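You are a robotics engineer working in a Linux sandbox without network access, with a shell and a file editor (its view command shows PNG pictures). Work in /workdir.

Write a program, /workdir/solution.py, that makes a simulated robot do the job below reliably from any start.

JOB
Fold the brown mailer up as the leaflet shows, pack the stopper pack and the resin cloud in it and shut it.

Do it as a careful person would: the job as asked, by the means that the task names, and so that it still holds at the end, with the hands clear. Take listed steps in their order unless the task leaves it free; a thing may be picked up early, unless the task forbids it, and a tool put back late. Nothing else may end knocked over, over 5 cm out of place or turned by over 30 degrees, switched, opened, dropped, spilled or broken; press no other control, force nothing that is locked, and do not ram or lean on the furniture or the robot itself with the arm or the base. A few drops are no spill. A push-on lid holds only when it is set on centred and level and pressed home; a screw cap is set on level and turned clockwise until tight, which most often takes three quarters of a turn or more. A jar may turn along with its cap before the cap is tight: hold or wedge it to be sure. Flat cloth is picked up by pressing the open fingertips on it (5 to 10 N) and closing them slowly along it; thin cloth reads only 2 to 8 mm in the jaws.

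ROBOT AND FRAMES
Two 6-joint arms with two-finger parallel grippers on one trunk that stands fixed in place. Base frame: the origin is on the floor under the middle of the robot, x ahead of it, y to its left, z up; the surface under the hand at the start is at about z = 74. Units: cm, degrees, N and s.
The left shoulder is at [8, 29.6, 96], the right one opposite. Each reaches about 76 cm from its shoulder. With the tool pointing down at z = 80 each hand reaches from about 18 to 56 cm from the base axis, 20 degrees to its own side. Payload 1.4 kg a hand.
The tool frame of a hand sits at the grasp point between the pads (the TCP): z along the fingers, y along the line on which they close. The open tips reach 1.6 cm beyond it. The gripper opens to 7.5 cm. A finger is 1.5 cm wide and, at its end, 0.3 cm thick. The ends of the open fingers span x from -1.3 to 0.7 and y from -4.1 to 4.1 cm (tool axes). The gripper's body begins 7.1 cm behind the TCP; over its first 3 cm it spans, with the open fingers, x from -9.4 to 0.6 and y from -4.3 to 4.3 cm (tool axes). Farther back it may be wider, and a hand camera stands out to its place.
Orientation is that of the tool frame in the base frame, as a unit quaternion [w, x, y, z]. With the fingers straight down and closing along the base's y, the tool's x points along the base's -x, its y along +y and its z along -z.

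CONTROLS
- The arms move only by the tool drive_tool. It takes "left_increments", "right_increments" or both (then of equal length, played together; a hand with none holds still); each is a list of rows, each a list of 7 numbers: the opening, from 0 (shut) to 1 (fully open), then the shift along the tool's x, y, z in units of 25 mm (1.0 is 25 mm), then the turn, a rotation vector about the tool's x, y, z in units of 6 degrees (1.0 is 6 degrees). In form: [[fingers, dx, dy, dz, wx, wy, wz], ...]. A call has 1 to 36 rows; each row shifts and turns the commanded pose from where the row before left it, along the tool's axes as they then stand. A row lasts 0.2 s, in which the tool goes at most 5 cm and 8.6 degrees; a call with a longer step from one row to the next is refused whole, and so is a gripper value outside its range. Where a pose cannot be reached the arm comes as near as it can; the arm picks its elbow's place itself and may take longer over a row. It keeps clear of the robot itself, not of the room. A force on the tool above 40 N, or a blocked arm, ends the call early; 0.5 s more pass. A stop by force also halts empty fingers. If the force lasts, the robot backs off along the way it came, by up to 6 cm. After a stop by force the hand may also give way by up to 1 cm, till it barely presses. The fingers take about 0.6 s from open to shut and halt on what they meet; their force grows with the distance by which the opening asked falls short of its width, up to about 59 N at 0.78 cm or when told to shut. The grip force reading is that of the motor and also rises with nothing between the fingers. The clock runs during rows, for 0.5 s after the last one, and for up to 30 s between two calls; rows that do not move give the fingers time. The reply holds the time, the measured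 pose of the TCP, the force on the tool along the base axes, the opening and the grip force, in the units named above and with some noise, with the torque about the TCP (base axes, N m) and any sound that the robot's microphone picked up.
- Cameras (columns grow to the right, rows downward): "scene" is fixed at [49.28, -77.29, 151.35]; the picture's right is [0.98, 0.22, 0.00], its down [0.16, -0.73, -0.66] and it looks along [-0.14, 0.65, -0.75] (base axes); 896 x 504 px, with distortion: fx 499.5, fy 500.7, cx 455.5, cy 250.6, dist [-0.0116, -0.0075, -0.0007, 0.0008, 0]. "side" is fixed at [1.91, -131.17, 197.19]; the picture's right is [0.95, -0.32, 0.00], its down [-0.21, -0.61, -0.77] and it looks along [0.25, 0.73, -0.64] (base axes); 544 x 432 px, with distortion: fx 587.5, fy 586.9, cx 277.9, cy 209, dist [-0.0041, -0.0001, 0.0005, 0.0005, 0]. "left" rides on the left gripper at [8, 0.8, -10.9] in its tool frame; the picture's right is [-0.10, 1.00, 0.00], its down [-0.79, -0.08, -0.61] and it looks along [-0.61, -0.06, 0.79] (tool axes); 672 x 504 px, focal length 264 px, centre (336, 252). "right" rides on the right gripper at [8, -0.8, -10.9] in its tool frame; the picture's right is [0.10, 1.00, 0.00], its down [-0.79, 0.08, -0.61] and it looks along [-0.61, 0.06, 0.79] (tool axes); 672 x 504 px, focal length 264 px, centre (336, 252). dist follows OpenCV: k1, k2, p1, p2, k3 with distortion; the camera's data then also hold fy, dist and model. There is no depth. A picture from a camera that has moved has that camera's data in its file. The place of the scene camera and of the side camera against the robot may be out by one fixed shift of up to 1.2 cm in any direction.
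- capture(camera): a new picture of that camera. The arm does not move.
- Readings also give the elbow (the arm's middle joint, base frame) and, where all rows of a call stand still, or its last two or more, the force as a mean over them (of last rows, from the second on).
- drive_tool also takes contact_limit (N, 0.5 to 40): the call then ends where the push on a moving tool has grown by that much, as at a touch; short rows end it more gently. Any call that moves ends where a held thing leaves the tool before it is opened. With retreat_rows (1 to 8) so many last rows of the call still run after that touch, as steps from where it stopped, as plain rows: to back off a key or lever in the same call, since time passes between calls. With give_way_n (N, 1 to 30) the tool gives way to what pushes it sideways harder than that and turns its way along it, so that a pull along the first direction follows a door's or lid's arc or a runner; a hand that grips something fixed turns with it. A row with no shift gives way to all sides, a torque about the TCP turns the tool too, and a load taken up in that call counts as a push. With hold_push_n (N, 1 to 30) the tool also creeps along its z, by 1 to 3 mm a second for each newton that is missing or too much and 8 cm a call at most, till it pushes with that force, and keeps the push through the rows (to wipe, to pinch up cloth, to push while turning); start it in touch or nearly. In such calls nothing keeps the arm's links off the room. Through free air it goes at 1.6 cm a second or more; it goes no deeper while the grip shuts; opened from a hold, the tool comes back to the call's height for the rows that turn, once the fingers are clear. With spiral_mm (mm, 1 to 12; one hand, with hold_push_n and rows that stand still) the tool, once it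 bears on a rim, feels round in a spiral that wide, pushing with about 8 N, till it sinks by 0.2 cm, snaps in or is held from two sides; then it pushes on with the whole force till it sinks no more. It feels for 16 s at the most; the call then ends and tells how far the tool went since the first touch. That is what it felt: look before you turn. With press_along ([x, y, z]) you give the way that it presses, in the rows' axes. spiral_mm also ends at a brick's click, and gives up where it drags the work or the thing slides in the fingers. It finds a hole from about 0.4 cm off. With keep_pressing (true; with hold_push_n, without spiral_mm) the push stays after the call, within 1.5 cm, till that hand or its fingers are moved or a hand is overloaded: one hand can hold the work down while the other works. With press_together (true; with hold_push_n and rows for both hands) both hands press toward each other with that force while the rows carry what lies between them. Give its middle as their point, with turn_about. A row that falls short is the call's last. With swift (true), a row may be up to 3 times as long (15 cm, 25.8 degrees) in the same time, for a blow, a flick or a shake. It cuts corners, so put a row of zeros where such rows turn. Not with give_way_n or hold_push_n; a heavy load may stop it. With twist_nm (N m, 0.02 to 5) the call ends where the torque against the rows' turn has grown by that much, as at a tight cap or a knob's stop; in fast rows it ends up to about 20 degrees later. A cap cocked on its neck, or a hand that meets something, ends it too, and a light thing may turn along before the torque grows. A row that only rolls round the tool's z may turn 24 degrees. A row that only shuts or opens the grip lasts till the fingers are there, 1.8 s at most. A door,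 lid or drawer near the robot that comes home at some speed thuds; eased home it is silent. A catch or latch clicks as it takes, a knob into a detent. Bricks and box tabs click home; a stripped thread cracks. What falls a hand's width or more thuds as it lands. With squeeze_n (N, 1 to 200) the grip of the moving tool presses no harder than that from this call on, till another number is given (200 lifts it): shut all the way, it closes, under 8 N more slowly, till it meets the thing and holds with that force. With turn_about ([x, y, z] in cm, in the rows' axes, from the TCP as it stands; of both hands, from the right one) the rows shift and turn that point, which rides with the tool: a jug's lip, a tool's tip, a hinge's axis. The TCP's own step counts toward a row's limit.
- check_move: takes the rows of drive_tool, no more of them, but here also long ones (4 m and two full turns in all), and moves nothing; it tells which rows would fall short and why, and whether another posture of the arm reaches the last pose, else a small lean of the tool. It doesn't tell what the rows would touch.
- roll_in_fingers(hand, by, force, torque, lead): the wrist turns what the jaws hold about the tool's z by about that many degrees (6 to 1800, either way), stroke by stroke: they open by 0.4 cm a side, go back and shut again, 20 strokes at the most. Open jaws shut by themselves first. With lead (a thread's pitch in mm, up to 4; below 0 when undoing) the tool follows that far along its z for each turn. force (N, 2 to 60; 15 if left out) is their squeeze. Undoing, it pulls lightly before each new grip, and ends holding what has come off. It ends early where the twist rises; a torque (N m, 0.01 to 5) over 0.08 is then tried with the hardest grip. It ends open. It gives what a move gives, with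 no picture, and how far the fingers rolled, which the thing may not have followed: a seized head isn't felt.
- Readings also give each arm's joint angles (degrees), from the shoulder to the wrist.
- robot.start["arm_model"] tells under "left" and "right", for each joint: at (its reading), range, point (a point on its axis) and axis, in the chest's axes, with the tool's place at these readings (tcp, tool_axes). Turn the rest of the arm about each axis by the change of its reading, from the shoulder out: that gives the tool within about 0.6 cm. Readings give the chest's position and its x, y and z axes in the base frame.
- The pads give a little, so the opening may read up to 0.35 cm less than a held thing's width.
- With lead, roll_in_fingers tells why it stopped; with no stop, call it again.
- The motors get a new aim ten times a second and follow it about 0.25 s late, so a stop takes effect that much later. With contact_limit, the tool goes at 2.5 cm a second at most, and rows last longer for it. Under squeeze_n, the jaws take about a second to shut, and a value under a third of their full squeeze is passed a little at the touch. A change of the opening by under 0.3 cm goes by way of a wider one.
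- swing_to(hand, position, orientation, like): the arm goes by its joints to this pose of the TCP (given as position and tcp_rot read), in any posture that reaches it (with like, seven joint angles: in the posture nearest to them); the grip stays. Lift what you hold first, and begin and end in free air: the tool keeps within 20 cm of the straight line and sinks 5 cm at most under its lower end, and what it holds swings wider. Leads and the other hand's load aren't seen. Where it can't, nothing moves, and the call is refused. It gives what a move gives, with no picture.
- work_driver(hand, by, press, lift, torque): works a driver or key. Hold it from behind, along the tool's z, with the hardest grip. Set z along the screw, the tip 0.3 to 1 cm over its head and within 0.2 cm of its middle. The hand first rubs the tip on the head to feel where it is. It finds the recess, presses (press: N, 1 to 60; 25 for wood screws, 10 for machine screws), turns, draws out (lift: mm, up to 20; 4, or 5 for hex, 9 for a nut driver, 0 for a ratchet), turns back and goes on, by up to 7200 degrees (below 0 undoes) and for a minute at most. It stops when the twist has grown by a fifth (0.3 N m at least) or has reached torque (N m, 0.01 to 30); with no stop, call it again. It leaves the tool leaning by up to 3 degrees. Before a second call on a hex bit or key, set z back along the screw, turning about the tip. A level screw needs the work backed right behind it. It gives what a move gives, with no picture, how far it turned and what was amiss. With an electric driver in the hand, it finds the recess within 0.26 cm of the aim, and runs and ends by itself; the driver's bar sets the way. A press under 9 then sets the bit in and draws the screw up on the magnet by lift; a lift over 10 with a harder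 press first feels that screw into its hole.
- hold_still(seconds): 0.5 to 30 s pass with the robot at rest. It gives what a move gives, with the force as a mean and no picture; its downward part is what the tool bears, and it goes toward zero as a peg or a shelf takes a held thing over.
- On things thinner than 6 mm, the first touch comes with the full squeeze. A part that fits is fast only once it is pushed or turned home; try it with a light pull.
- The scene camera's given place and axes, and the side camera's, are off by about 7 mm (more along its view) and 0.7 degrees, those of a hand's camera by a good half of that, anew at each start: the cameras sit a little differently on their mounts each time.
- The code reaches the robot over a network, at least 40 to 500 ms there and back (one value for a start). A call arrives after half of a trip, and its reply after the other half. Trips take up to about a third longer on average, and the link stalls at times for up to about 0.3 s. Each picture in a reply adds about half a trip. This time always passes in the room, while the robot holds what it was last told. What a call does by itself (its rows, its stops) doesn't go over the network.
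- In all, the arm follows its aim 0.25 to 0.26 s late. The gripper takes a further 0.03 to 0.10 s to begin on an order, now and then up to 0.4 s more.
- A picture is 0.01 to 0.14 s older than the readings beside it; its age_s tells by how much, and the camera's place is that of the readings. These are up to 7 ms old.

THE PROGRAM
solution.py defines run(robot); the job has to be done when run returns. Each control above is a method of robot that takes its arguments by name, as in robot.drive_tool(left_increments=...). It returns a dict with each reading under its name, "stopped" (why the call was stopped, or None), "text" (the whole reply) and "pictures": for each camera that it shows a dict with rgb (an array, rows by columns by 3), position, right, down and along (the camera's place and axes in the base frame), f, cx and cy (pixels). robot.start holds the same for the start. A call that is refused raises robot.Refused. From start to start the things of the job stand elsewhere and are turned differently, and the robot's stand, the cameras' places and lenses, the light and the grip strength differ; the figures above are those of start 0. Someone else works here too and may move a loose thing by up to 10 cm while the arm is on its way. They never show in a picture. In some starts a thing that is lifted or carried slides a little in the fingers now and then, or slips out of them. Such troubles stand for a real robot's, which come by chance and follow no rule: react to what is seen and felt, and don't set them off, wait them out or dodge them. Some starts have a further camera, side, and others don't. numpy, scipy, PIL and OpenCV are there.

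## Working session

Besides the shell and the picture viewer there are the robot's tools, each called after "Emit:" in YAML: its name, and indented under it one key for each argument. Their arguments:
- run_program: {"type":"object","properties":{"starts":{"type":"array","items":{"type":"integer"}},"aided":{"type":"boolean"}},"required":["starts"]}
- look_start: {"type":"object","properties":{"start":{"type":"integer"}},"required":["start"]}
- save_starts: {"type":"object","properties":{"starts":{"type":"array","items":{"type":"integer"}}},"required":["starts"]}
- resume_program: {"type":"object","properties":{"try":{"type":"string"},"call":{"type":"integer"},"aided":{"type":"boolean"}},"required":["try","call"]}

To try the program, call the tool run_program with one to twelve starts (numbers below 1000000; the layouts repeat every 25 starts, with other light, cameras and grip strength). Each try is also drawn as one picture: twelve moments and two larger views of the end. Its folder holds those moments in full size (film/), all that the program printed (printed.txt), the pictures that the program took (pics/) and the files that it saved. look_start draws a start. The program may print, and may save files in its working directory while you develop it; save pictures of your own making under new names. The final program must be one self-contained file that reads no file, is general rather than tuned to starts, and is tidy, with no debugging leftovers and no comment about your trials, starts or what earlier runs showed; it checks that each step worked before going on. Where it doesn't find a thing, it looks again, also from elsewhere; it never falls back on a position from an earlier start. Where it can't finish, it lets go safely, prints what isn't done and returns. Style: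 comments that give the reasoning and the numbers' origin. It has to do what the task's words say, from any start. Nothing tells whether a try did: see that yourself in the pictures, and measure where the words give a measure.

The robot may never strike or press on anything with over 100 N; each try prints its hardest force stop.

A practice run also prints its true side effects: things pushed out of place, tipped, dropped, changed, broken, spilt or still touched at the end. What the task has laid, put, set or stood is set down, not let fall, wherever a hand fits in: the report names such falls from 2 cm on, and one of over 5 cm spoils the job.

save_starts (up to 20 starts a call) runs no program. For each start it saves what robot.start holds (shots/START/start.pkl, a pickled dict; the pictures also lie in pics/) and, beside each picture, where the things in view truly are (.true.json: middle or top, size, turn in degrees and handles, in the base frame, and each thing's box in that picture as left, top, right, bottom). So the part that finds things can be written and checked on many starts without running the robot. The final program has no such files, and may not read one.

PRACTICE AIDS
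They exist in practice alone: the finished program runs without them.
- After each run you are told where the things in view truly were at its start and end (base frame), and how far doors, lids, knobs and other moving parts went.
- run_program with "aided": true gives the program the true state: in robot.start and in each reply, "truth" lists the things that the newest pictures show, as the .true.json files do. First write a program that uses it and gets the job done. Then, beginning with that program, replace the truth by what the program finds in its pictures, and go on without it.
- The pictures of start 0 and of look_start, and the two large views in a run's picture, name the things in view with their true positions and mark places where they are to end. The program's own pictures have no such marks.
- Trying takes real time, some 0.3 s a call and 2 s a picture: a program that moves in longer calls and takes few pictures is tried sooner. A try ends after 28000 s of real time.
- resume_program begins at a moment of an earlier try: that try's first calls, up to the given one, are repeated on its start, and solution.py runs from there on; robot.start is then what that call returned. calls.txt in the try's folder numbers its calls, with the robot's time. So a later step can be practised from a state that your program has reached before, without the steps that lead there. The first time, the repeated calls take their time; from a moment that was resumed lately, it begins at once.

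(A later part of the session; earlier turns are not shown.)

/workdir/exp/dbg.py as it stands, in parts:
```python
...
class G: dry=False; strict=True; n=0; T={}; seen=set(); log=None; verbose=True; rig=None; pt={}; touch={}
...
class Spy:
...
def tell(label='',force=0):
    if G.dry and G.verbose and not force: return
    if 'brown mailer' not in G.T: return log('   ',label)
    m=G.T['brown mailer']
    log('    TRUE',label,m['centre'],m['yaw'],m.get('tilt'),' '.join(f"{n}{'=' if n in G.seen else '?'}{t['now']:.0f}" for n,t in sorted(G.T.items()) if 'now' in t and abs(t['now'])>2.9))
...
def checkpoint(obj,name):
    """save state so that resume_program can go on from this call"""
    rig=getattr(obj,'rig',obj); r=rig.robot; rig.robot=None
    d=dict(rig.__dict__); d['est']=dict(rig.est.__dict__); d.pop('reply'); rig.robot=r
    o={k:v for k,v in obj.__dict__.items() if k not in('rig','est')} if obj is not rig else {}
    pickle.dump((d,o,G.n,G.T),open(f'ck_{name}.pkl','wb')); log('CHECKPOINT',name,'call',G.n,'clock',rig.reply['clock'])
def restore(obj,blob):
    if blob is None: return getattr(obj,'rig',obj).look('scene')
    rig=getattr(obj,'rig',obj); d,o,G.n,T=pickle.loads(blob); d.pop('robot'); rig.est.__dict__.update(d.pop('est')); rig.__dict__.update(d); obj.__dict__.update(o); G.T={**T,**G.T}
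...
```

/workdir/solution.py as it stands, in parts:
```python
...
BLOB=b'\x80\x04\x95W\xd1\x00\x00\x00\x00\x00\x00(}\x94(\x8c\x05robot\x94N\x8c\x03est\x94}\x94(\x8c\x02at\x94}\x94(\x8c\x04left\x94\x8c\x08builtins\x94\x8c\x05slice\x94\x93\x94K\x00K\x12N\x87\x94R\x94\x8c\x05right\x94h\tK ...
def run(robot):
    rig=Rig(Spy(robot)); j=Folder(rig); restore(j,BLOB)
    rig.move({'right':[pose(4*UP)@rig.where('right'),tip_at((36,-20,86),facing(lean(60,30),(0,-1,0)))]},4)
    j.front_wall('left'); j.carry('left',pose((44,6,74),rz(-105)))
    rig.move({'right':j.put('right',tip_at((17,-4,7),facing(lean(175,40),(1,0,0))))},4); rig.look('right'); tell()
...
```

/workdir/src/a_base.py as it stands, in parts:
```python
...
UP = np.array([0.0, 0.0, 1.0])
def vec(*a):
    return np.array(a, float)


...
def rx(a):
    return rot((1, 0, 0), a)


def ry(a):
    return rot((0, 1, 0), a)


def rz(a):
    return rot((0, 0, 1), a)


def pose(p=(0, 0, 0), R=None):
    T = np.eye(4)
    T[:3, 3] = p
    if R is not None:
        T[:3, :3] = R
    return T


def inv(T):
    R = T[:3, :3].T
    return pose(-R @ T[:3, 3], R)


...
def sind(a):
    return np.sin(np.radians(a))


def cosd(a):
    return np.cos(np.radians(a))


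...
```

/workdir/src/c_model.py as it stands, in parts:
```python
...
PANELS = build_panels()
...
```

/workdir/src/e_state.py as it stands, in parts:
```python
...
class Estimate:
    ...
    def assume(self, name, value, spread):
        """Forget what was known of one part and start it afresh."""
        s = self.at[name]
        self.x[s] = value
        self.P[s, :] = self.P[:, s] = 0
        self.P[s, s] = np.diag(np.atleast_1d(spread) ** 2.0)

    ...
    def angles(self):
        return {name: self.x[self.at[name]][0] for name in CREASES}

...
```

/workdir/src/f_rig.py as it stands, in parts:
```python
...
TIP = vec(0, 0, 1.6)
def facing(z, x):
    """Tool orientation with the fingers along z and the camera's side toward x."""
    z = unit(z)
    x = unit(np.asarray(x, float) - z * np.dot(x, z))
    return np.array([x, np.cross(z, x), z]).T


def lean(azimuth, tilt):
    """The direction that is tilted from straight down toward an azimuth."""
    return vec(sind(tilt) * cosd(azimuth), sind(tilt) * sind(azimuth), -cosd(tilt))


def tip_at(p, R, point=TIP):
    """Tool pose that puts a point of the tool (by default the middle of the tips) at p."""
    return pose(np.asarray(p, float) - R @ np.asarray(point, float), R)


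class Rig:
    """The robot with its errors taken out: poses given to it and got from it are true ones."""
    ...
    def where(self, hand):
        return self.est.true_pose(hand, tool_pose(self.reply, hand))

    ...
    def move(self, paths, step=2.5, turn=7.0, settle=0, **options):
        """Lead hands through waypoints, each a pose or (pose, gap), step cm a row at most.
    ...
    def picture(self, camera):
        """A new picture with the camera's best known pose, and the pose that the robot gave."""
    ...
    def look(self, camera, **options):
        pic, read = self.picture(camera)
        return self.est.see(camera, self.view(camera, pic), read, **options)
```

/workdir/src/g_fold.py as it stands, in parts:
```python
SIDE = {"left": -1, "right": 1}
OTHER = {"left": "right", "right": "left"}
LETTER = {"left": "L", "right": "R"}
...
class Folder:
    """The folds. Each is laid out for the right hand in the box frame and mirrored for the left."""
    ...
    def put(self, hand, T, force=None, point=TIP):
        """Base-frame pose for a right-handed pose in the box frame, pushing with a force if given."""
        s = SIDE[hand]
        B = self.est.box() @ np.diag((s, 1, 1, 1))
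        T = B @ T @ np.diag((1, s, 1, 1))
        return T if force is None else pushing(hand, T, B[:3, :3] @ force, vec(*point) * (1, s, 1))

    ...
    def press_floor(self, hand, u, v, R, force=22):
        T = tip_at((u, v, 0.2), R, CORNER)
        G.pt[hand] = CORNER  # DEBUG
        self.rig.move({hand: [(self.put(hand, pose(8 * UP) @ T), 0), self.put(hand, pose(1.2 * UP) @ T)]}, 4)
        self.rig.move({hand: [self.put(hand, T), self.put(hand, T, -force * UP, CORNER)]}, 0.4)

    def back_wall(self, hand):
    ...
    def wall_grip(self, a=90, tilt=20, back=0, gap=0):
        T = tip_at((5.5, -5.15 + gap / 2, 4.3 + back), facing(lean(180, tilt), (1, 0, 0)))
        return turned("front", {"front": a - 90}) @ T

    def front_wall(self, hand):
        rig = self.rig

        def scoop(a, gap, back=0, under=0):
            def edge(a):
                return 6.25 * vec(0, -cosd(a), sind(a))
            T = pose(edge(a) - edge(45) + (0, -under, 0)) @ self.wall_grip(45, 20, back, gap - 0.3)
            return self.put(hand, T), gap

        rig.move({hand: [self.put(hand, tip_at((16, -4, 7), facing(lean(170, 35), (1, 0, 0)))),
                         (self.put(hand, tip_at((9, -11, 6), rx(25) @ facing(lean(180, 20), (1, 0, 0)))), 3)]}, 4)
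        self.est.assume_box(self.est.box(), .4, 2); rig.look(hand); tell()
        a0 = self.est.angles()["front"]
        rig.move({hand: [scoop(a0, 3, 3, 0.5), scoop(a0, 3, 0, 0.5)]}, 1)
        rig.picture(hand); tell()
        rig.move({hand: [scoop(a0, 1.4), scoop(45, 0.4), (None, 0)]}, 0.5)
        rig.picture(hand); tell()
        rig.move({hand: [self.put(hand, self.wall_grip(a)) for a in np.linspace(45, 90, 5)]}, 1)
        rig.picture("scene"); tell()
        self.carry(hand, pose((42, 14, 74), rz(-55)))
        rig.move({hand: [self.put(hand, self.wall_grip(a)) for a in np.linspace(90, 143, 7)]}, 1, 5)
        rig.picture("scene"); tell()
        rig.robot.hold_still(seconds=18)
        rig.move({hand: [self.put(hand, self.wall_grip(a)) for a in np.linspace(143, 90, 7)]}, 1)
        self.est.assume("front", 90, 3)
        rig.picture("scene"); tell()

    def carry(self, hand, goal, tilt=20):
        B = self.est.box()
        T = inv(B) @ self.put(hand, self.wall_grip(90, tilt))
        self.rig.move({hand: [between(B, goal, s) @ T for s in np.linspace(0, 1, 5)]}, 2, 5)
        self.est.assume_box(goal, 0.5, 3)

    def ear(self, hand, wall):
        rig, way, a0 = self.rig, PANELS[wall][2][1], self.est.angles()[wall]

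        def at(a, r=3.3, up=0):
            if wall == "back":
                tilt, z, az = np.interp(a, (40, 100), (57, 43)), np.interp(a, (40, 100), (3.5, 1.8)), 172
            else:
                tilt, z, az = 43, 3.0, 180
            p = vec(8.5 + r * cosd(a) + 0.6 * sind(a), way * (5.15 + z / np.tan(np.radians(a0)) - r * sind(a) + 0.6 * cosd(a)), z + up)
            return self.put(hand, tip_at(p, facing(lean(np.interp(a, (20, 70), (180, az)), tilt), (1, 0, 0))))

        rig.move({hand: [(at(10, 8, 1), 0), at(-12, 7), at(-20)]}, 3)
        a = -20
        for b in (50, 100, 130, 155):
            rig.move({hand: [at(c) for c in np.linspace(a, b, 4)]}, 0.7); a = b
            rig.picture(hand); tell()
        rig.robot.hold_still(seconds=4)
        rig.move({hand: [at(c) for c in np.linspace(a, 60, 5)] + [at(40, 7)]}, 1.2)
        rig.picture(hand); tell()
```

```bash
cd /workdir && sed -i 's|noslip_iterations="5"/>|noslip_iterations="5"><flag multiccd="enable"/></option>|' sim && python3 - <<'E'
s=open('src/g_fold.py').read()
s=s.replace('''        rig.move({hand: [self.put(hand, self.wall_grip(a)) for a in np.linspace(45, 90, 5)]}, 1)
''','''        rig.move({holder: pose(3 * UP) @ rig.where(holder)})
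        rig.move({hand: [self.put(hand, self.wall_grip(a)) for a in np.linspace(45, 90, 5)]}, 1)
''')
s=s.replace('''    def front_wall(self, hand):
        rig = self.rig
''','''    def hold_side(self, hand):
        self.press_floor(hand, 19, -3, facing(lean(150, 30), (1, 0, 0)), 12)

    def front_wall(self, hand):
        rig, holder = self.rig, OTHER[hand]
''')
s=s.replace('''        self.est.assume("front", 90, 3)
        rig.picture("scene"); tell()
''','''        self.carry(hand, pose((43, 11, 74), rz(-64)))
        self.hold_side(holder)
        rig.move({hand: [self.put(hand, self.wall_grip(84)), (None, 3), self.put(hand, self.wall_grip(84, back=6))]}, 1.5)
        self.est.assume("front", 84, 4)
        rig.move({hand: self.put(hand, tip_at((17, 2, 10), facing(lean(180, 35), (1, 0, 0))))})
        rig.look(hand); tell()

    def take_front(self, hand):
        rig = self.rig
        a = self.est.angles()["front"]
        rig.move({hand: (self.put(hand, pose((3, 0, 0)) @ self.wall_grip(a, 33, 5)), 3.5)}, 4)
        rig.look(hand); tell()
        a = self.est.angles()["front"]
        rig.move({hand: [self.put(hand, self.wall_grip(a, 33)), (None, 0), self.put(hand, self.wall_grip(90, 33))]}, 1)
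        self.est.assume("front", 90, 3)

''')
s=s.replace("def carry(self, hand, goal, tilt=20)","def carry(self, hand, goal, tilt=20)")
s=s.replace('''        rig.move({hand: [self.put(hand, tip_at((16, -4, 7), facing(lean(170, 35), (1, 0, 0)))),
                         (self''','''        rig.move({hand: [(self''')
open('src/g_fold.py','w').write(s)
E
cat > exp/e1.py <<'E'
def run(robot):
    rig=Rig(Spy(robot)); j=Folder(rig); restore(j,BLOB)
    if BLOB is None: j.hold_side('right')
    j.front_wall('left'); checkpoint(j,'f')
    j.back_wall('left'); checkpoint(j,'b')
    rig.move({'left':j.put('left',tip_at((17,0,10),facing(lean(175,40),(1,0,0))))},4)
    j.take_front('left')
    rig.move({'right':[pose(4*UP)@rig.where('right'),tip_at((36,-20,86),facing(lean(60,30),(0,-1,0)))]},4)
    j.carry('left',pose((44,6,74),rz(-105)),33)
    rig.move({'right':j.put('right',tip_at((17,-4,7),facing(lean(175,40),(1,0,0))))},4); rig.look('right'); tell()
    checkpoint(j,'c')
    j.ear('right','front'); j.ear('right','back'); checkpoint(j,'e')
E
./mk exp/e1.py runs/033_start15/ck_pb.pkl; ./dry;  ./sim x=43.2 y=12.4 yaw=-66 ang=back:30,front:22 | grep -v '^[0-9]* [lr] ' | sed 's/Lf[-+][0-9]:\(wingL\|back_earL\|front\)=[0-9]* //g; s/Rf.0:innerR=[0-9]* //g' | cut -c1-190
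```

```text
!! close 108 -0.6
!! close 109 0.3
!! close 111 1.5
dry ok 78 s 149 calls
    TRUE  [43.2, 12.4, 74.1] -66 0 back=27 front=22
    TRUE [43.2, 12.4, 74.2] -66 0 back=27 front=22
!! close 3 1.2
    TRUE [43.2, 12.4, 74.2] -66 0 back=27 front=22
!! close 4 -0.3
    TRUE [43.2, 12.4, 74.2] -66 0 back=27 front=22
!! close 5 0.2
    TRUE [43.2, 12.7, 74.3] -66 0 back=26 front=45
!! close 6 1.3
    TRUE [43.4, 11.8, 74.8] -69 2 back=24 front=42 lid=-3
!! close 7 1.3
    TRUE [43.9, 11.8, 75.5] -66 9 back=25 back_earL=6 front=88 front_earL=-4 outerL=9 outerR=-8
    TRUE [43.2, 13.5, 75.6] -56 9 back=25 back_earL=6 front=88 front_earL=-4 outerL=9
    TRUE [43.1, 14.4, 75.4] -43 7 back=24 back_earL=4 front=142 front_earL=-8 front_earR=-4 outerL=6
    TRUE Lw5:lid=0 [42.4, 13.5, 75.6] -55 9 back=25 back_earL=6 front=90 front_earL=-15 outerL=9
    TRUE [44.2, 11.1, 75.5] -62 9 back=25 back_earL=6 front=88 front_earL=-7 lid=-3 outerL=9
    TRUE [43.8, 10.2, 75.6] -64 9 back=25 back_earL=7 front=89 front_earL=-6 outerL=9 outerR=-18 topR=-4
    TRUE [43.8, 10.2, 75.5] -64 9 back=25 back_earL=5 front=89 front_earL=-8 innerR=15 outerL=8 outerR=-32 topR=8
    TRUE [43.6, 10.7, 74.8] -64 4 back=25 back_earL=5 front=85 front_earL=-8 innerR=8 outerL=4 outerR=-14 topR=3
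    TRUE [43.6, 10.7, 74.8] -64 4 back=25 back_earL=4 front=85 front_earL=-8 innerR=7 outerL=4 outerR=-14 topR=3
CHECKPOINT f call 16 clock 52.7
    TRUE [43.6, 10.7, 74.7] -64 4 back=25 back_earL=4 front=85 front_earL=-9 innerR=7 outerL=4 outerR=-14 topR=3
    TRUE [43.7, 10.7, 74.7] -64 4 back=25 back_earL=4 front=85 front_earL=-9 innerR=7 lid=-5 outerL=4 outerR=-14
    TRUE [44.0, 10.0, 75.1] -62 6 back=27 back_earL=31 front=85 front_earL=-9 innerR=9 outerL=6 outerR=-21 topR=5 wingL=-19
    TRUE [44.4, 10.0, 74.7] -63 4 back=95 front=85 front_earL=-9 innerR=7 lid=-8 outerL=3 outerR=-14 topR=3 wingL=-27
    TRUE [43.9, 11.0, 75.1] -63 6 back=119 back_earL=-8 front=85 front_earL=-9 innerR=10 lid=-16 outerL=6 outerR=-21 topR=5 wingL=-28
    TRUE Lf+2:lid=1 Lf+3:lid=1 [43.8, 12.0, 75.2] -65 6 back=139 back_earL=-15 front=85 front_earL=-9 innerR=10 lid=-19 outerL=6 outerR=-21 topR=5 wingL=-34
    TRUE Lf-0:back=55 Lf+0:back=67 [44.3, 12.8, 74.1] -66 0 back=85 back_earL=3 front=85 front_earL=-9 lid=-10 wingL=-29
    TRUE Lf-0:back=10 [44.1, 12.8, 74.2] -65 1 back=84 front=85 front_earL=-9 lid=-8 wingL=-27
CHECKPOINT b call 25 clock 89.9
    TRUE [44.1, 12.8, 74.2] -65 1 back=84 front=85 front_earL=-9 lid=-8 wingL=-27
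    TRUE [44.1, 12.8, 74.2] -65 1 back=84 front=85 front_earL=-9 lid=-8 wingL=-27
    TRUE [44.5, 12.8, 74.6] -65 3 back=82 front=89 front_earL=-10 innerR=6 lid=-7 outerL=3 outerR=-10 wingL=-26
28   >> OVERLOAD left
    TRUE [44.5, 12.7, 74.6] -65 3 back=82 front=89 front_earL=-10 innerR=5 lid=-7 outerL=3 outerR=-9 wingL=-26
    TRUE [43.9, 6.2, 74.4] -104 2 back=83 front=91 front_earL=-10 innerR=4 lid=-7 outerL=3 outerR=-6 wingL=-26
    TRUE [43.9, 6.1, 74.4] -104 2 back=82 front=91 front_earL=-10 innerR=4 lid=-7 outerL=3 outerR=-6 wingL=-26
CHECKPOINT c call 31 clock 100.7
    TRUE [44.0, 6.1, 74.4] -104 2 back=82 front=90 front_earL=-10 innerR=4 lid=-7 outerL=3 outerR=-6 wingL=-25
    TRUE Rf-0:front_earR=1 [44.1, 6.0, 74.4] -104 2 back=83 front=90 front_earL=-10 front_earR=49 innerR=4 lid=-7 outerR=-6 wingL=-25
    TRUE Rf-0:front_earR=2 Rf+0:front_earR=2 [44.2, 6.1, 74.4] -104 1 back=83 front=90 front_earL=-10 front_earR=93 innerR=4 lid=-7 outerR=-5 wingL=-25
    TRUE Rf+0:front_earR=3 [44.2, 6.2, 74.3] -104 1 back=83 front=90 front_earL=-10 front_earR=125 innerR=4 lid=-7 outerR=-4 wingL=-25
    TRUE Rf+0:front_earR=4 [44.1, 6.3, 74.3] -105 1 back=83 front=90 front_earL=-10 front_earR=147 innerR=4 lid=-7 wingL=-25
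    TRUE Rf+0:front_earR=3 Rf-0:front_earR=0 [44.1, 5.9, 74.4] -105 1 back=83 front=90 front_earL=-10 front_earR=83 innerR=4 lid=-7 outerR=-5 wingL=-25
    TRUE Rf-2:wingR=6 [44.4, 6.6, 74.3] -102 1 back=82 front=91 front_earL=-10 front_earR=83 innerR=4 lid=-7 outerR=-3 wingL=-25 wingR=6
    TRUE Rf-2:wingR=7 Rf+0:back_earR=1 [44.4, 6.8, 74.1] -103 0 back=86 back_earR=44 front=91 front_earL=-10 front_earR=83 innerR=4 wingL=-25 wingR=45
    TRUE Rf-2:wingR=4 Rf+0:back_earR=2 Rf-3:wingR=2 [44.5, 6.8, 74.1] -103 0 back=75 back_earR=87 front=90 front_earL=-10 front_earR=83 innerR=3 lid=19 wingL=-25 wingR=112
    TRUE Rf-2:wingR=2 Rf-3:wingR=2 Rf+0:back_earR=1 Rf-0:back_earR=2 [44.7, 6.8, 74.1] -103 0 back=77 back_earR=106 front=90 front_earL=-10 front_earR=83 innerR=3 lid=16 wingL=-25 wingR=133
    TRUE Rf-2:wingR=2 Rf-3:wingR=2 Rf-0:back_earR=2 [45.0, 6.9, 74.1] -103 0 back=76 back_earR=123 front=90 front_earL=-10 front_earR=83 innerR=3 lid=10 wingL=-25 wingR=139
    TRUE Rf-2:wingR=1 Rf-3:wingR=1 Rf-0:back_earR=2 Rf+0:back_earR=1 [44.3, 5.9, 74.5] -105 2 back=83 back_earR=69 front=89 front_earL=-10 front_earR=83 innerR=3 lid=4 outerR=-5 wingL=-25 wi
CHECKPOINT e call 45 clock 132.7
sim 133 s in 37
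```

```bash
cd /workdir && sed -i "s/    j.ear('right','front'); j.ear('right','back'); checkpoint(j,'e')/    j.ear('right','front'); checkpoint(j,'e')/" exp/e1.py && ./mk exp/e1.py runs/033_start15/ck_pb.pkl
```

```text
(no output)
```

Emit:
resume_program:
  try: "033_start15"
  call: 106
  aided: true

```text
start 15: the program ran to its end; ended at 288 s after 56 calls; force stops 0; side effects: mailer front is still touched; picture: runs/035_start15/film.png
truly, at the start (base frame, cm): brown mailer middle [39.1, 11.0, 74.2], turned -71.0 degrees; stopper pack middle [43.8, -23.3, 75.0], turned 85.0 degrees; brown mailer inside top [39.4, 11.1, 74.3], turned -71.0 degrees; resin cloud middle [51.0, 46.2, 74.9], turned 49.0 degrees; brown mailer right front ear middle [34.9, -1.8, 74.2], turned to -0.0 degrees (shut 90.0, open 0.0); brown mailer right wall top middle [44.1, -3.6, 74.2], turned to -0.0 degrees (shut 90.0, open 0.0); brown mailer right inner wall middle [45.2, -6.9, 74.2], turned to -0.0 degrees (shut 90.0, open 0.0); brown mailer right outer wall middle [43.0, -0.4, 74.2], turned to 0.0 degrees (shut 90.0, open 0.0); brown mailer left front ear middle [27.8, 18.5, 74.2], turned to -0.0 degrees (shut 90.0, open 0.0); brown mailer front wall middle [31.2, 8.3, 74.2], turned to -0.0 degrees (shut 90.0, open 0.0); brown mailer left outer wall middle [35.1, 22.3, 74.2], turned to 0.0 degrees (shut 90.0, open 0.0); brown mailer left wall top middle [34.0, 25.6, 74.2], turned to -0.0 degrees (shut 90.0, open 0.0); brown mailer left inner wall middle [32.9, 28.8, 74.2], turned to -0.0 degrees (shut 90.0, open 0.0); brown mailer right back ear middle [50.3, 3.5, 74.2], turned to -0.0 degrees (shut 90.0, open 0.0); brown mailer left back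 ear middle [43.3, 23.8, 74.2], turned to -0.0 degrees (shut 90.0, open 0.0); brown mailer back wall middle [46.9, 13.7, 74.2], turned to -0.0 degrees (shut 90.0, open 0.0)
truly, at the end (base frame, cm): brown mailer middle [44.0, 5.8, 74.2], turned -105.0 degrees; stopper pack middle [43.8, -23.3, 75.0], turned 85.0 degrees; brown mailer inside top [44.4, 5.7, 74.4], turned -105.0 degrees; resin cloud middle [51.0, 46.2, 74.9], turned 49.0 degrees; brown mailer right wall top middle [40.0, -9.2, 74.2], turned to 0.0 degrees (shut 90.0, open 0.0); brown mailer left front ear middle [41.7, 17.5, 77.3], turned to -1.1 degrees (shut 90.0, open 0.0); brown mailer right inner wall middle [39.1, -12.5, 74.2], turned to 0.3 degrees (shut 90.0, open 0.0); brown mailer right outer wall middle [40.9, -5.8, 74.2], turned to 0.5 degrees (shut 90.0, open 0.0); brown mailer front wall middle [39.0, 7.1, 77.3], turned to 89.5 degrees (shut 90.0, open 0.0); brown mailer right front ear middle [38.9, -1.8, 77.2], turned to 86.9 degrees (shut 90.0, open 0.0); brown mailer right back ear middle [46.8, -6.1, 77.1], turned to -1.0 degrees (shut 90.0, open 0.0); brown mailer left outer wall middle [47.1, 17.4, 74.3], turned to 0.1 degrees (shut 90.0, open 0.0); brown mailer left wall top middle [48.0, 20.7, 74.3], turned to 0.3 degrees (shut 90.0, open 0.0); brown mailer left back ear middle [52.3, 14.7, 77.2], turned to 1.8 degrees (shut 90.0, open 0.0); brown mailer right lid wing middle [48.7, -5.9, 85.2], turned to 0.0 degrees (shut 90.0, open 0.0); brown mailer back wall middle [49.6, 4.2, 77.3], turned to 77.9 degrees (shut 90.0, open 0.0)
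truly, parts that move: brown mailer right front ear turns from 90 (shut) to 0 (open) degrees: -0 at the start, -8.1 to 149.9 on the way, 86.9 at the end; brown mailer right wall top turns from 90 (shut) to 0 (open) degrees: -0 at the start, -0.5 to 0.6 on the way, 0 at the end; brown mailer right inner wall turns from 90 (shut) to 0 (open) degrees: -0 at the start, -0 to 1 on the way, 0.3 at the end; brown mailer right outer wall turns from 90 (shut) to 0 (open) degrees: 0 at the start, -0.9 to 1.1 on the way, 0.5 at the end; brown mailer left front ear turns from 90 (shut) to 0 (open) degrees: -0 at the start, -8.1 to -0 on the way, -1.1 at the end; brown mailer front wall turns from 90 (shut) to 0 (open) degrees: -0 at the start, -0 to 140.4 on the way, 89.5 at the end; brown mailer left outer wall turns from 90 (shut) to 0 (open) degrees: 0 at the start, -0.3 to 0.3 on the way, 0.1 at the end; brown mailer left wall top turns from 90 (shut) to 0 (open) degrees: -0 at the start, -0 to 0.4 on the way, 0.3 at the end
```

```bash
cd /workdir && ./lg
```

```text
107 l [-9.07 -11.15 5.79] e [-0.07 -0.15 -0.21] F [3 0 1] g 3.0
108 fit left 234 258 back=25 backEL=-2 front=19 frontEL=-2 | [43.0, 12.4, 74.2] -66.0 0 back?25 front=21
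!! close 109 -0.7
109 l [-5.73 -9.19 1.54] e [-0.23 -0.07 -0.11] F [-1 -1 4] g 3.0 | [43.0, 12.4, 74.2] -66.0 0 back=25 front=21
!! close 111 0.1
111 l [-5.69 -8.1 2.93] e [-0.19 -0.05 -0.19] F [2 1 -2] g 0.25 | [43.0, 12.4, 74.3] -66.0 1 back=26 front=44
!! close 113 1.3
113 r [18.64 -3.45 2.77] e [0.01 0.12 -0.15] F [1 7 -3] g 0.0
!! close 114 1.3
114 l [-5.3 -4.78 4.45] e [0.2 0.37 0.15] F [-1 -3 2] g 0.25 | [43.7, 12.4, 74.4] -66.0 3 back=26 front=84
116 l [-5.73 -6.18 4.35] e [0.27 0.45 0.05] F [3 5 0] g 0.25
117 l [-5.37 -1.76 2.85] e [0.13 0.07 0.2 ] F [-2 -3 8] g 0.25 | [42.3, 13.5, 74.2] -56.0 1 back=26 front=140 frontEL=-5 frontER=-5
120 l [-5.41 -5.24 4.25] e [0.09 -0.09 -0.05] F [1 0 1] g 0.25
121 l [-3.1 -5.06 4.37] e [0.1 0.07 0.07] F [-3 0 2] g 0.25
122 r [19.08 -2.83 1.58] e [0.08 0.17 0.18] F [0 -1 3] g 0.0
123 r [19.16 -3.24 -0.32] e [-0.34 1.36 1.04] F [-1 -6 13] g 0.0
124 l [-5.59 -6.35 10.03] e [-0.09 -0.14 -0.21] F [0 0 -2] g 2.96
125 l [-17.14 1.98 9.96] e [-0.14 -0.02 -0.04] F [1 -5 -1] g 2.96
126 fit left 273 284 back=25 backEL=-2 front=84 frontEL=-2 | [43.1, 10.7, 74.2] -64.0 0 back?26 front=84
CHECKPOINT f call 126 clock 215.8
127 l [-14.43 8.77 5.03] e [-0.23 0.06 0.05] F [-1 -1 2] g 4.54
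128 fit left 209 221 back=25 backEL=-1 front=83 frontEL=-2 | [43.1, 10.7, 74.2] -64.0 0 back=26 front?84
129 l [-10.86 7.89 2.65] e [-0.22 -0.13 -0.01] F [0 2 0] g 4.54 | [43.1, 10.7, 74.2] -64.0 0 back=26 front?84
131 l [-10.72 7.9 2.69] e [-0.08 -0.11 0.03] F [0 4 1] g 0.21 | [43.3, 10.9, 74.3] -64.0 1 back=25 backEL=26 front?84 wingL=17
133 l [-11.09 4.75 3.62] e [-0.19 -0.13 -0.17] F [2 3 -3] g 0.21 | [43.0, 10.8, 74.3] -63.0 1 back=93 front?84
135 l [-11.09 3.45 3.39] e [-0.21 -0.12 -0.06] F [2 2 2] g 0.21 | [43.0, 10.8, 74.3] -63.0 1 back=118 backEL=-7 front?84
137 l [-11.02 2.58 2.86] e [-0.16 -0.02 0.05] F [-6 2 5] g 0.21 | [43.0, 10.8, 74.3] -63.0 1 back?118 backEL=-10 backER=-5 front?84 wingL=-5
140 l [-11.05 5.61 3.58] e [-0.16 -0.06 -0.19] F [-2 -6 2] g 0.21
141 l [-16.13 5.6 5.44] e [-0.24 -0.19 -0.33] F [1 -1 -3] g 3.0 | [43.2, 10.8, 74.2] -64.0 0 back?80 front?84
CHECKPOINT b call 142 clock 256.7
143 l [-17.13 0.02 9.81] e [-0.13 0.02 -0.19] F [0 4 -1] g 3.0
144 l [-8.74 -6.3 9.12] e [-0.24 -0.08 -0.11] F [-3 -2 2] g 3.51
145 fit left 208 229 back=79 backEL=-1 front=83 frontEL=-2 | [43.2, 10.8, 74.2] -64.0 0 back?80 front=84
146 l [-5.66 -5.19 4.28] e [-0.16 -0.04 -0.02] F [-2 -3 1] g 0.25
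147 r [25.06 -20.27 11.76] e [0.13 0.38 -0.03] F [1 5 0] g 0.0
148 l [-2.69 -1.86 4.39] e [-0. 0.03 0.09] F [-3 -3 3] g 0.25
149 r [17.51 -3.84 6.61] e [0.13 0.13 -0.07] F [0 -1 2] g 0.0
150 fit right 222 242 back=79 backEL=-1 front=90 frontEL=-2 | [43.7, 5.6, 74.2] -105.0 0 back=79 front=90
CHECKPOINT c call 150 clock 269.7
151 r [11.79 -6.89 2.72] e [0.03 -0.05 0.06] F [5 -3 4] g 0.0
152 r [11.54 -3.65 2.72] e [0.1 -0.64 0.06] F [4 -6 2] g 0.0 | [44.3, 5.7, 74.2] -105.0 0 back=78 front=89 frontER=32
154 r [9.27 -1.86 2.54] e [0.38 -0.06 -0.12] F [5 -4 2] g 0.0 | [44.3, 5.7, 74.2] -105.0 0 back=78 front=89 frontER=88
156 r [7.53 -2.11 2.61] e [0.33 0.13 -0.05] F [3 -1 2] g 0.0 | [44.0, 5.8, 74.2] -105.0 0 back=78 front=89 frontER=121
158 r [6.38 -3.07 2.58] e [0.25 0.14 -0.08] F [4 1 1] g 0.0 | [44.0, 5.8, 74.2] -105.0 0 back=78 front=90 frontER=150
161 r [14.55 -0.85 2.62] e [-0.07 0.26 -0.03] F [-2 2 -2] g 0.0 | [44.0, 5.8, 74.2] -105.0 0 back=78 front=90 frontER=87
CHECKPOINT e call 162 clock 287.4
```

```bash
cd /workdir && python3 - <<'E'
s=open('src/g_fold.py').read()
a=s.index('    def ear(self')
s=s[:a]+'''    def ear(self, hand, wall):
        rig, way, a0 = self.rig, PANELS[wall][2][1], self.est.angles()[wall]

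        def at(a, r=3.3, shift=(0, 0, 0)):
            forward, z = (np.interp(a, (30, 100), (38, 18)), np.interp(a, (30, 90), (4.2, 2.0))) if way > 0 else (0, 3.0)
            p = vec(8.5 + r * cosd(a) + 0.6 * sind(a), way * (5.15 + z / np.tan(np.radians(a0)) - r * sind(a) + 0.6 * cosd(a)), z)
            return self.put(hand, tip_at(p + shift, rx(forward) @ facing(lean(180, 45), (1, 0, 0))))

        if way > 0:
            rig.move({hand: [(at(-28, 3.7, (2, -6, 3)), 0), at(-28, 3.7, (0.5, -2, 2.6))]}, 3)
            rig.move({hand: at(-28, 3.9)}, 0.7); rig.picture(hand); tell()
        else:
            rig.move({hand: [(at(10, 8, UP), 0), at(-12, 7), at(-20)]}, 3)
        a = -20
        for b in (50, 100, 130, 155):
            rig.move({hand: [at(c) for c in np.linspace(a, b, 4)]}, 0.7); a = b
            rig.picture(hand); tell()
        rig.robot.hold_still(seconds=2)
        rig.move({hand: [at(c) for c in np.linspace(a, 70, 5)] + [at(60, 7, UP)]}, 1.2)
        self.est.assume(wall + "_ear" + LETTER[hand], 80, 8)
        rig.picture(hand); tell()

    def side_wall(self, hand):
        rig, holder = self.rig, OTHER[hand]
        upright = facing(lean(90, 28), (0, -1, 0))

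        def way(a):
            return vec(cosd(a), 0, sind(a))

        def at(total, gap=0, shift=(0, 0, 0), force=0):
            outer = min(total / 1.84, 90)
            bend = (total - outer) / 2
            crease = vec(8.84, 0.5, 0.15) + 6.3 * way(outer) + 0.67 * way(outer + bend)
            p = crease + 6.2 * way(total) - 2.0 * way(max(total, 57)) + 0.3 * way(max(total, 57) - 90)
            tilt = np.interp(total, (60, 150, 230), (45, 12, 0))
            if total > 170:
                gap = 9.1 - p[0] + np.interp(total, (170, 215), (2, 0))
            point = TIP + (0, -gap / 2 * np.sign(upright[0, 1]), 0)
            G.pt[hand] = point * (1, SIDE[hand], 1)  # DEBUG
            return self.put(hand, tip_at(p + shift, ry(tilt) @ upright, point), force * way(total + 90), point), gap

        grip = self.wall_grip(90, 33)
        pivot = pose((8.84, 0, 0))
        rig.move({hand: [at(8, shift=(-2, -1, 7)), at(12, shift=(4.5, 0, 1.5))]}, 3)
        rig.move({holder: self.put(holder, pivot @ pose(R=ry(7)) @ inv(pivot) @ grip)}, 1, 3)
        rig.picture(hand); tell()
        rig.move({hand: [at(12, shift=(3, 0, 0.5)), at(12, shift=(0, 0, 0.5))]}, 0.7)
        rig.picture(hand); tell()
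        rig.move({hand: at(22), holder: self.put(holder, grip)}, 0.5, 3)
        a = 22
        for b in (60, 110, 150, 190, 230, 255, 270):
            rig.move({hand: [at(c, np.interp(c, (115, 160), (0, 6.5)), force=1.5) for c in np.linspace(a, b, 5)]}, 1); a = b
            rig.picture(hand); tell()
        rig.move({hand: (None, 0)}, settle=4, squeeze_n=15)
        rig.picture(hand); tell()
        rig.move({hand: [(None, 3), pose(7 * UP) @ at(270)[0]]}, 1.5, squeeze_n=200)
        rig.picture(hand); tell()
        G.pt = {}  # DEBUG
'''
open('src/g_fold.py','w').write(s)
E
cat > exp/e1.py <<'E'
def run(robot):
    rig=Rig(Spy(robot)); j=Folder(rig); restore(j,BLOB)
    if BLOB is None:
        rig.move({'left':j.put('left',tip_at((17,-6,12),facing(lean(175,40),(1,0,0))))},4); j.take_front('left')
        rig.move({'right':j.put('right',tip_at((17,-4,7),facing(lean(175,40),(1,0,0))))},4)
    j.ear('right','back'); checkpoint(j,'e2')
    j.side_wall('right'); checkpoint(j,'s')
E
./mk exp/e1.py runs/035_start15/ck_e.pkl; ./dry;  ./sim x=44 y=6 yaw=-105 ang=back:81,front:84,front_earR:86 | grep -v '^[0-9]* [lr] ' | sed 's/Lf[-+][0-9]:\(wingL\|back_earL\|front\)=[0-9]* //g; s/_ear/E/g; s/TRUE//' | cut -c1-190
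```

```text
dry ok 38 s 183 calls
      [44.0, 6.0, 74.1] -105 0 back=81 front=84 frontER=86
      [44.0, 6.0, 74.1] -105 0 back=81 front=84 frontER=86
     [44.3, 5.6, 74.6] -105 3 back=80 front=90 frontER=86 outerL=4
3   >> OVERLOAD left
     [44.4, 5.5, 74.7] -105 4 back=80 front=89 frontER=86 outerL=4
     [44.4, 5.5, 74.7] -105 4 back=80 front=89 frontER=86 outerL=4
     Rf+0:backER=3 Rf-0:backER=3 [44.4, 5.6, 74.6] -105 3 back=73 backER=-30 front=89 frontER=86 outerL=3
     Rf-0:backER=1 [44.4, 5.6, 74.7] -105 3 back=79 backER=-19 front=89 frontER=86 outerL=3
     Rf+1:frontER=1 [44.4, 5.6, 74.6] -105 3 back=79 backER=-18 front=89 frontER=87 outerL=3
     Rf+1:frontER=6 [44.1, 5.6, 74.7] -105 4 back=80 backER=-18 front=90 frontER=89 outerL=4
     Rf+1:frontER=1 Rf+2:frontER=1 [44.1, 5.6, 74.7] -105 4 back=80 backER=-18 front=90 frontER=88 outerL=4
     Rf+2:frontER=6 Rf+1:frontER=2 [44.1, 5.5, 74.7] -105 4 back=79 backER=-17 front=89 frontER=84 outerL=4
CHECKPOINT e2 call 12 clock 26.6
     [44.2, 5.5, 74.7] -105 4 back=79 backER=-17 front=89 frontER=84 outerL=4
     [44.4, 5.7, 76.1] -105 9 back=78 backER=-17 front=89 frontER=84 outerL=4 topL=5
     [44.4, 5.7, 75.8] -105 8 back=77 backER=-17 front=89 frontER=84 outerL=4 topL=4
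     Rf+1:innerR=4 Rf+0:innerR=1 [44.5, 5.8, 74.4] -105 2 back=80 backER=-17 front=89 frontER=84 innerR=7 outerR=7 topR=7
     Rf+0:innerR=2 [44.5, 5.8, 74.4] -105 1 back=80 backER=-17 front=89 frontER=84 innerR=14 outerR=31 topR=17
     Rf+0:innerR=1 [44.4, 5.9, 74.3] -105 1 back=80 backER=-17 front=89 frontER=86 innerR=24 outerR=60 topR=29
     Rf+0:innerR=1 [44.4, 5.9, 74.3] -105 1 back=80 backER=-17 front=89 frontER=88 innerR=40 outerR=71 topR=46
     Rf+0:innerR=1 Rf-0:outerR=3 [44.4, 5.9, 74.3] -105 1 back=80 backER=-17 front=89 frontER=88 innerR=56 outerR=74 topR=58
     Rf-0:outerR=4 Rf+0:innerR=2 Rf-1:outerR=1 [44.4, 6.0, 74.2] -105 0 back=79 backER=-18 front=89 frontER=89 innerR=71 outerR=86 topR=71
     Rf-0:outerR=4 Rf+0:innerR=3 Rf-1:outerR=4 [44.4, 6.0, 74.2] -105 0 back=79 backER=-19 front=89 frontER=89 innerR=85 outerR=88 topR=78
     Rf-1:outerR=6 Rf+0:innerR=3 Rf-0:outerR=0 Rf-2:outerR=3 [44.4, 6.0, 74.1] -105 0 back=78 backER=-19 front=89 frontER=89 innerR=90 outerR=90 topR=90
23   >> sound: click
     Rf+0:innerR=5 Rf-1:outerR=7 Rf-2:outerR=8 Rf+1:innerR=8 Rf+2:innerR=5 Rf-0:outerR=2 [44.4, 5.9, 74.1] -105 0 back=78 backER=-19 front=89 frontER=89 innerR=91 outerR=90 topR=90
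     Rf-0:outerR=8 Rf-1:outerR=21 Rf-2:outerR=20 Rf+0:innerR=8 Rf+1:innerR=20 Rf+2:innerR=20 [44.4, 5.9, 74.1] -105 0 back=78 backER=-19 front=89 frontER=89 innerR=90 outerR=90 topR=90
CHECKPOINT s call 25 clock 52.1
sim 52 s in 9
```

```bash
cd /workdir && sed -i 's/M.actuator(h).forcerange\[0\]=-2\*s.sq\[h\]/M.actuator(h).forcerange[0]=-2*min(s.sq[h],25)/' sim && sed -i "s/    j.ear('right','back'); checkpoint/    j.ear('right','back'); j.ear('right','front'); checkpoint/" exp/e1.py && ./mk exp/e1.py runs/035_start15/ck_c.pkl; ./sim x=44 y=6 yaw=-105 ang=back:81,front:84 | grep -v '^[0-9]* [lr] ' | sed 's/Lf[-+][0-9]:\(wingL\|back_earL\|front\)=[0-9]* //g; s/_ear/E/g; s/TRUE//' | cut -c1-190 | sed -n 3,18p
```

```text
     [44.2, 5.9, 74.1] -105 0 back=81 front=89
     [44.2, 5.9, 74.1] -105 0 back=81 front=90
     [44.2, 5.9, 74.1] -105 0 back=80 front=90
     Rf+0:backER=1 [44.2, 5.9, 74.1] -105 0 back=79 backER=-3 front=90
     Rf+0:backER=8 [44.1, 6.0, 74.1] -105 0 back=96 backER=34 front=90
     Rf+0:backER=9 Rf-0:backER=3 [44.2, 6.0, 74.1] -105 0 back=93 backER=94 front=90
     Rf-0:backER=5 [44.3, 6.1, 74.1] -104 0 back=94 backER=126 front=90
     Rf-0:backER=4 Rpalm:wingR=0 [44.4, 6.2, 74.1] -104 0 back=86 backER=145 front=90
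     Rf-0:backER=3 Rf+0:backER=0 [44.4, 6.1, 74.1] -105 0 back=82 backER=80 front=89
     [44.4, 6.1, 74.1] -105 0 back=82 backER=80 front=89
     Rf-0:frontER=1 [44.4, 6.1, 74.1] -104 0 back=81 backER=80 front=89 frontER=43
     Rf-0:frontER=2 Rf+0:frontER=3 [44.5, 6.1, 74.1] -104 0 back=81 backER=80 front=89 frontER=92
     Rf+0:frontER=4 [44.5, 6.1, 74.1] -104 0 back=81 backER=80 front=89 frontER=128
     Rf+0:frontER=4 [44.4, 6.2, 74.1] -105 0 back=81 backER=80 front=89 frontER=149
     Rf+0:frontER=3 Rf-0:frontER=0 [44.3, 6.2, 74.1] -105 0 back=81 backER=80 front=89 frontER=83
CHECKPOINT e2 call 19 clock 41.0
```

Emit:
resume_program:
  try: "035_start15"
  call: 150
  aided: true

```text
start 15: the program ran to its end; ended at 333 s after 50 calls; force stops 0; side effects: mailer front is still touched; picture: runs/036_start15/film.png
truly, at the start (base frame, cm): brown mailer middle [39.1, 11.0, 74.2], turned -71.0 degrees; stopper pack middle [43.8, -23.3, 75.0], turned 85.0 degrees; brown mailer inside top [39.4, 11.1, 74.3], turned -71.0 degrees; resin cloud middle [51.0, 46.2, 74.9], turned 49.0 degrees; brown mailer right front ear middle [34.9, -1.8, 74.2], turned to -0.0 degrees (shut 90.0, open 0.0); brown mailer right wall top middle [44.1, -3.6, 74.2], turned to -0.0 degrees (shut 90.0, open 0.0); brown mailer right inner wall middle [45.2, -6.9, 74.2], turned to -0.0 degrees (shut 90.0, open 0.0); brown mailer right outer wall middle [43.0, -0.4, 74.2], turned to 0.0 degrees (shut 90.0, open 0.0); brown mailer left front ear middle [27.8, 18.5, 74.2], turned to -0.0 degrees (shut 90.0, open 0.0); brown mailer front wall middle [31.2, 8.3, 74.2], turned to -0.0 degrees (shut 90.0, open 0.0); brown mailer left outer wall middle [35.1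, 22.3, 74.2], turned to 0.0 degrees (shut 90.0, open 0.0); brown mailer left wall top middle [34.0, 25.6, 74.2], turned to -0.0 degrees (shut 90.0, open 0.0); brown mailer left inner wall middle [32.9, 28.8, 74.2], turned to -0.0 degrees (shut 90.0, open 0.0); brown mailer right back ear middle [50.3, 3.5, 74.2], turned to -0.0 degrees (shut 90.0, open 0.0); brown mailer left back ear middle [43.3, 23.8, 74.2], turned to -0.0 degrees (shut 90.0, open 0.0); brown mailer back wall middle [46.9, 13.7, 74.2], turned to -0.0 degrees (shut 90.0, open 0.0)
truly, at the end (base frame, cm): brown mailer middle [43.7, 5.4, 74.3], turned -106.0 degrees; stopper pack middle [43.8, -23.3, 75.0], turned 85.0 degrees; brown mailer inside top [44.0, 5.2, 74.5], turned -106.0 degrees; resin cloud middle [51.0, 46.2, 74.9], turned 49.0 degrees; brown mailer left front ear middle [41.5, 17.2, 77.1], turned to -0.9 degrees (shut 90.0, open 0.0); brown mailer front wall middle [38.7, 6.8, 77.5], turned to 89.1 degrees (shut 90.0, open 0.0); brown mailer right front ear middle [38.5, -2.3, 77.6], turned to 81.6 degrees (shut 90.0, open 0.0); brown mailer left outer wall middle [46.9, 16.9, 74.2], turned to 1.3 degrees (shut 90.0, open 0.0); brown mailer right back ear middle [46.8, -6.6, 77.4], turned to 11.4 degrees (shut 90.0, open 0.0); brown mailer right lid wing middle [51.2, -6.9, 84.5], turned to -1.3 degrees (shut 90.0, open 0.0); brown mailer right outer wall middle [40.4, -6.2, 74.5], turned to -1.6 degrees (shut 90.0, open 0.0); brown mailer left wall top middle [47.8, 20.3, 74.2], turned to 1.2 degrees (shut 90.0, open 0.0); brown mailer right wall top middle [39.5, -9.5, 74.7], turned to 31.9 degrees (shut 90.0, open 0.0); brown mailer left back ear middle [52.9, 14.0, 76.8],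 turned to 1.8 degrees (shut 90.0, open 0.0); brown mailer right inner wall middle [38.7, -12.3, 76.4], turned to -0.7 degrees (shut 90.0, open 0.0); brown mailer back wall middle [50.1, 3.6, 77.1], turned to 61.4 degrees (shut 90.0, open 0.0)
truly, parts that move: brown mailer right front ear turns from 90 (shut) to 0 (open) degrees: -0 at the start, -8.1 to 144.9 on the way, 81.6 at the end; brown mailer right wall top turns from 90 (shut) to 0 (open) degrees: -0 at the start, -0.5 to 43.2 on the way, 31.9 at the end; brown mailer right inner wall turns from 90 (shut) to 0 (open) degrees: -0 at the start, -0.7 to 12.4 on the way, -0.7 at the end; brown mailer right outer wall turns from 90 (shut) to 0 (open) degrees: 0 at the start, -5.1 to 14.3 on the way, -1.6 at the end; brown mailer left front ear turns from 90 (shut) to 0 (open) degrees: -0 at the start, -8.1 to -0 on the way, -0.9 at the end; brown mailer front wall turns from 90 (shut) to 0 (open) degrees: -0 at the start, -0 to 140.4 on the way, 89.1 at the end; brown mailer left outer wall turns from 90 (shut) to 0 (open) degrees: 0 at the start, -0.3 to 3 on the way, 1.3 at the end; brown mailer left wall top turns from 90 (shut) to 0 (open) degrees: -0 at the start, -0 to 3.4 on the way, 1.2 at the end
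```

```bash
cd /workdir && ./lg
```

```text
151 r [11.93 6.4 7.05] e [-0.05 0.14 0.25] F [2 -3 2] g 0.0
152 r [11.77 8.36 4.12] e [0.1 0. -0.08] F [1 -3 3] g 0.0 | [43.7, 5.6, 74.2] -106.0 0 back=79 front=90
154 r [11.31 4.9 4.17] e [0.23 1.2 0.71] F [3 -1 0] g 0.0 | [43.6, 5.9, 74.2] -105.0 0 back?79 backER=11 front=90
156 r [8.95 5.15 3.56] e [0.43 2.95 1.56] F [17 -4 14] g 0.0 | [43.7, 7.2, 74.1] -101.0 0 back?79 backER=14 front=93 wingR=-4
158 r [7.5 5.91 3.58] e [0.66 3.27 1.58] F [22 -1 16] g 0.0 | [44.0, 8.1, 74.1] -98.0 0 back?79 backER=16 front=94
160 r [6.36 6.27 3.22] e [0.6 2.66 1.22] F [14 2 13] g 0.0
160 >> the left forearm leant on something, up to 6 N | [44.0, 8.2, 74.1] -98.0 0 back=94 backER=25 front=94 wingR=-15
163 r [12.57 0.59 4.34] e [0.05 0.58 0.24] F [-1 3 -2] g 0.0 | [42.2, 6.1, 74.4] -107.0 2 back?94 backER=21 front=93 outerR=-5
165 r [11.51 -7. 3.05] e [0.12 -0.16 0.05] F [3 -3 3] g 0.0
166 r [11.19 -3.53 3.15] e [0.11 -0.52 0.15] F [3 -5 2] g 0.0 | [44.5, 5.7, 74.5] -105.0 2 back=79 backER=11 front=89 frontER=27
168 r [9.1 -2.14 2.84] e [0.58 -0.35 -0.16] F [4 -3 2] g 0.0 | [44.5, 5.7, 74.5] -105.0 2 back=79 backER=11 front=89 frontER=79
170 r [7.35 -2.17 2.86] e [0.51 0.06 -0.14] F [2 2 0] g 0.0 | [44.4, 5.7, 74.5] -105.0 2 back=79 backER=11 front=89 frontER=117
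172 r [6.16 -2.91 2.92] e [0.39 0.3 -0.08] F [2 1 0] g 0.0 | [44.3, 5.7, 74.4] -106.0 2 back=79 backER=11 front=89 frontER=145
175 r [12.58 0.77 3.88] e [0.06 0.16 -0.12] F [0 -1 -3] g 0.0 | [44.3, 5.7, 74.4] -106.0 2 back=79 backER=11 front=89 frontER=82
CHECKPOINT e2 call 176 clock 304.0
177 r [25.61 0.71 1.8 ] e [0.13 0.21 -0.12] F [0 -2 4] g 0.0
178 l [-6.57 -4.63 4.85] e [-0.52 0.52 0.17] F [1 0 7] g 0.25 | [44.2, 5.8, 75.5] -106.0 6 back=79 backER?11 front=88 frontER?82 topL=3
180 r [21.11 0.43 0.84] e [0.12 -0.07 -0.08] F [3 -1 5] g 0.0 | [44.2, 5.8, 75.5] -106.0 6 back=79 backER=11 front=88 frontER?82 outerL=3 topL=3
182 r [20.69 0.59 1.89] e [0.13 0.09 -0.25] F [2 1 -5] g 0.0
182 l [-5.79 -4.72 4.27] e [-0.29 0.43 -0.03] F [-2 -1 2] g 0.25
183 r [17.3 0.44 7.14] e [0.65 -0.03 -0.68] F [3 -2 -5] g 0.0 | [43.7, 5.3, 74.6] -106.0 2 back=54 backER=21 front=91 frontER=82 innerR=12 outerR=14 topR=43
185 r [10.69 0.41 10.49] e [0.05 0.03 0.08] F [4 -4 0] g 0.0 | [43.7, 5.5, 74.3] -105.0 1 back=61 backER=11 front=89 frontER=82 topR=32
187 r [5.9 0.46 9.49] e [-0.04 0.12 0.25] F [0 1 1] g 5.02 | [43.7, 5.5, 74.3] -105.0 1 back=61 backER=11 front=89 frontER=82 topR=32
189 r [4.29 0.46 6.18] e [-0.09 0.09 -0.02] F [5 -3 1] g 6.11 | [43.7, 5.5, 74.3] -106.0 1 back=61 backER=11 front=89 frontER=82 topR=32
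191 r [5.59 0.6 3.66] e [-0.12 0.14 0.22] F [6 -2 0] g 3.8 | [43.7, 5.5, 74.3] -106.0 1 back=61 backER=11 front=89 frontER=82 topR=32
193 r [7.41 0.63 2.45] e [0.13 0.11 0.04] F [-4 1 -1] g 2.33 | [43.7, 5.5, 74.3] -106.0 1 back=61 backER=11 front=89 frontER=82 topR=32
195 r [8.52 0.56 2.05] e [0.19 0.01 -0.1 ] F [-6 3 -2] g 1.24 | [43.7, 5.5, 74.3] -106.0 1 back=61 backER=11 front=89 frontER=82 topR=32
197 r [8.43 0.6 2.14] e [0.09 0.05 -0.01] F [2 -1 0] g 0.21 | [43.7, 5.3, 74.4] -106.0 1 back=61 backER=11 front=89 frontER=85 topR=32
199 r [7.99 0.67 9.07] e [0.12 0.17 -0.18] F [4 -2 -2] g 3.02 | [43.7, 5.4, 74.3] -106.0 1 back=61 backER=11 front=89 frontER=82 topR=32
CHECKPOINT s call 200 clock 332.5
```

```bash
cd /workdir && R=$(./last); ./mont v/a.jpg 3 450 $R/p153_right.jpg $R/p155_right.jpg $R/p157_right.jpg
```

```text
(no output)
```

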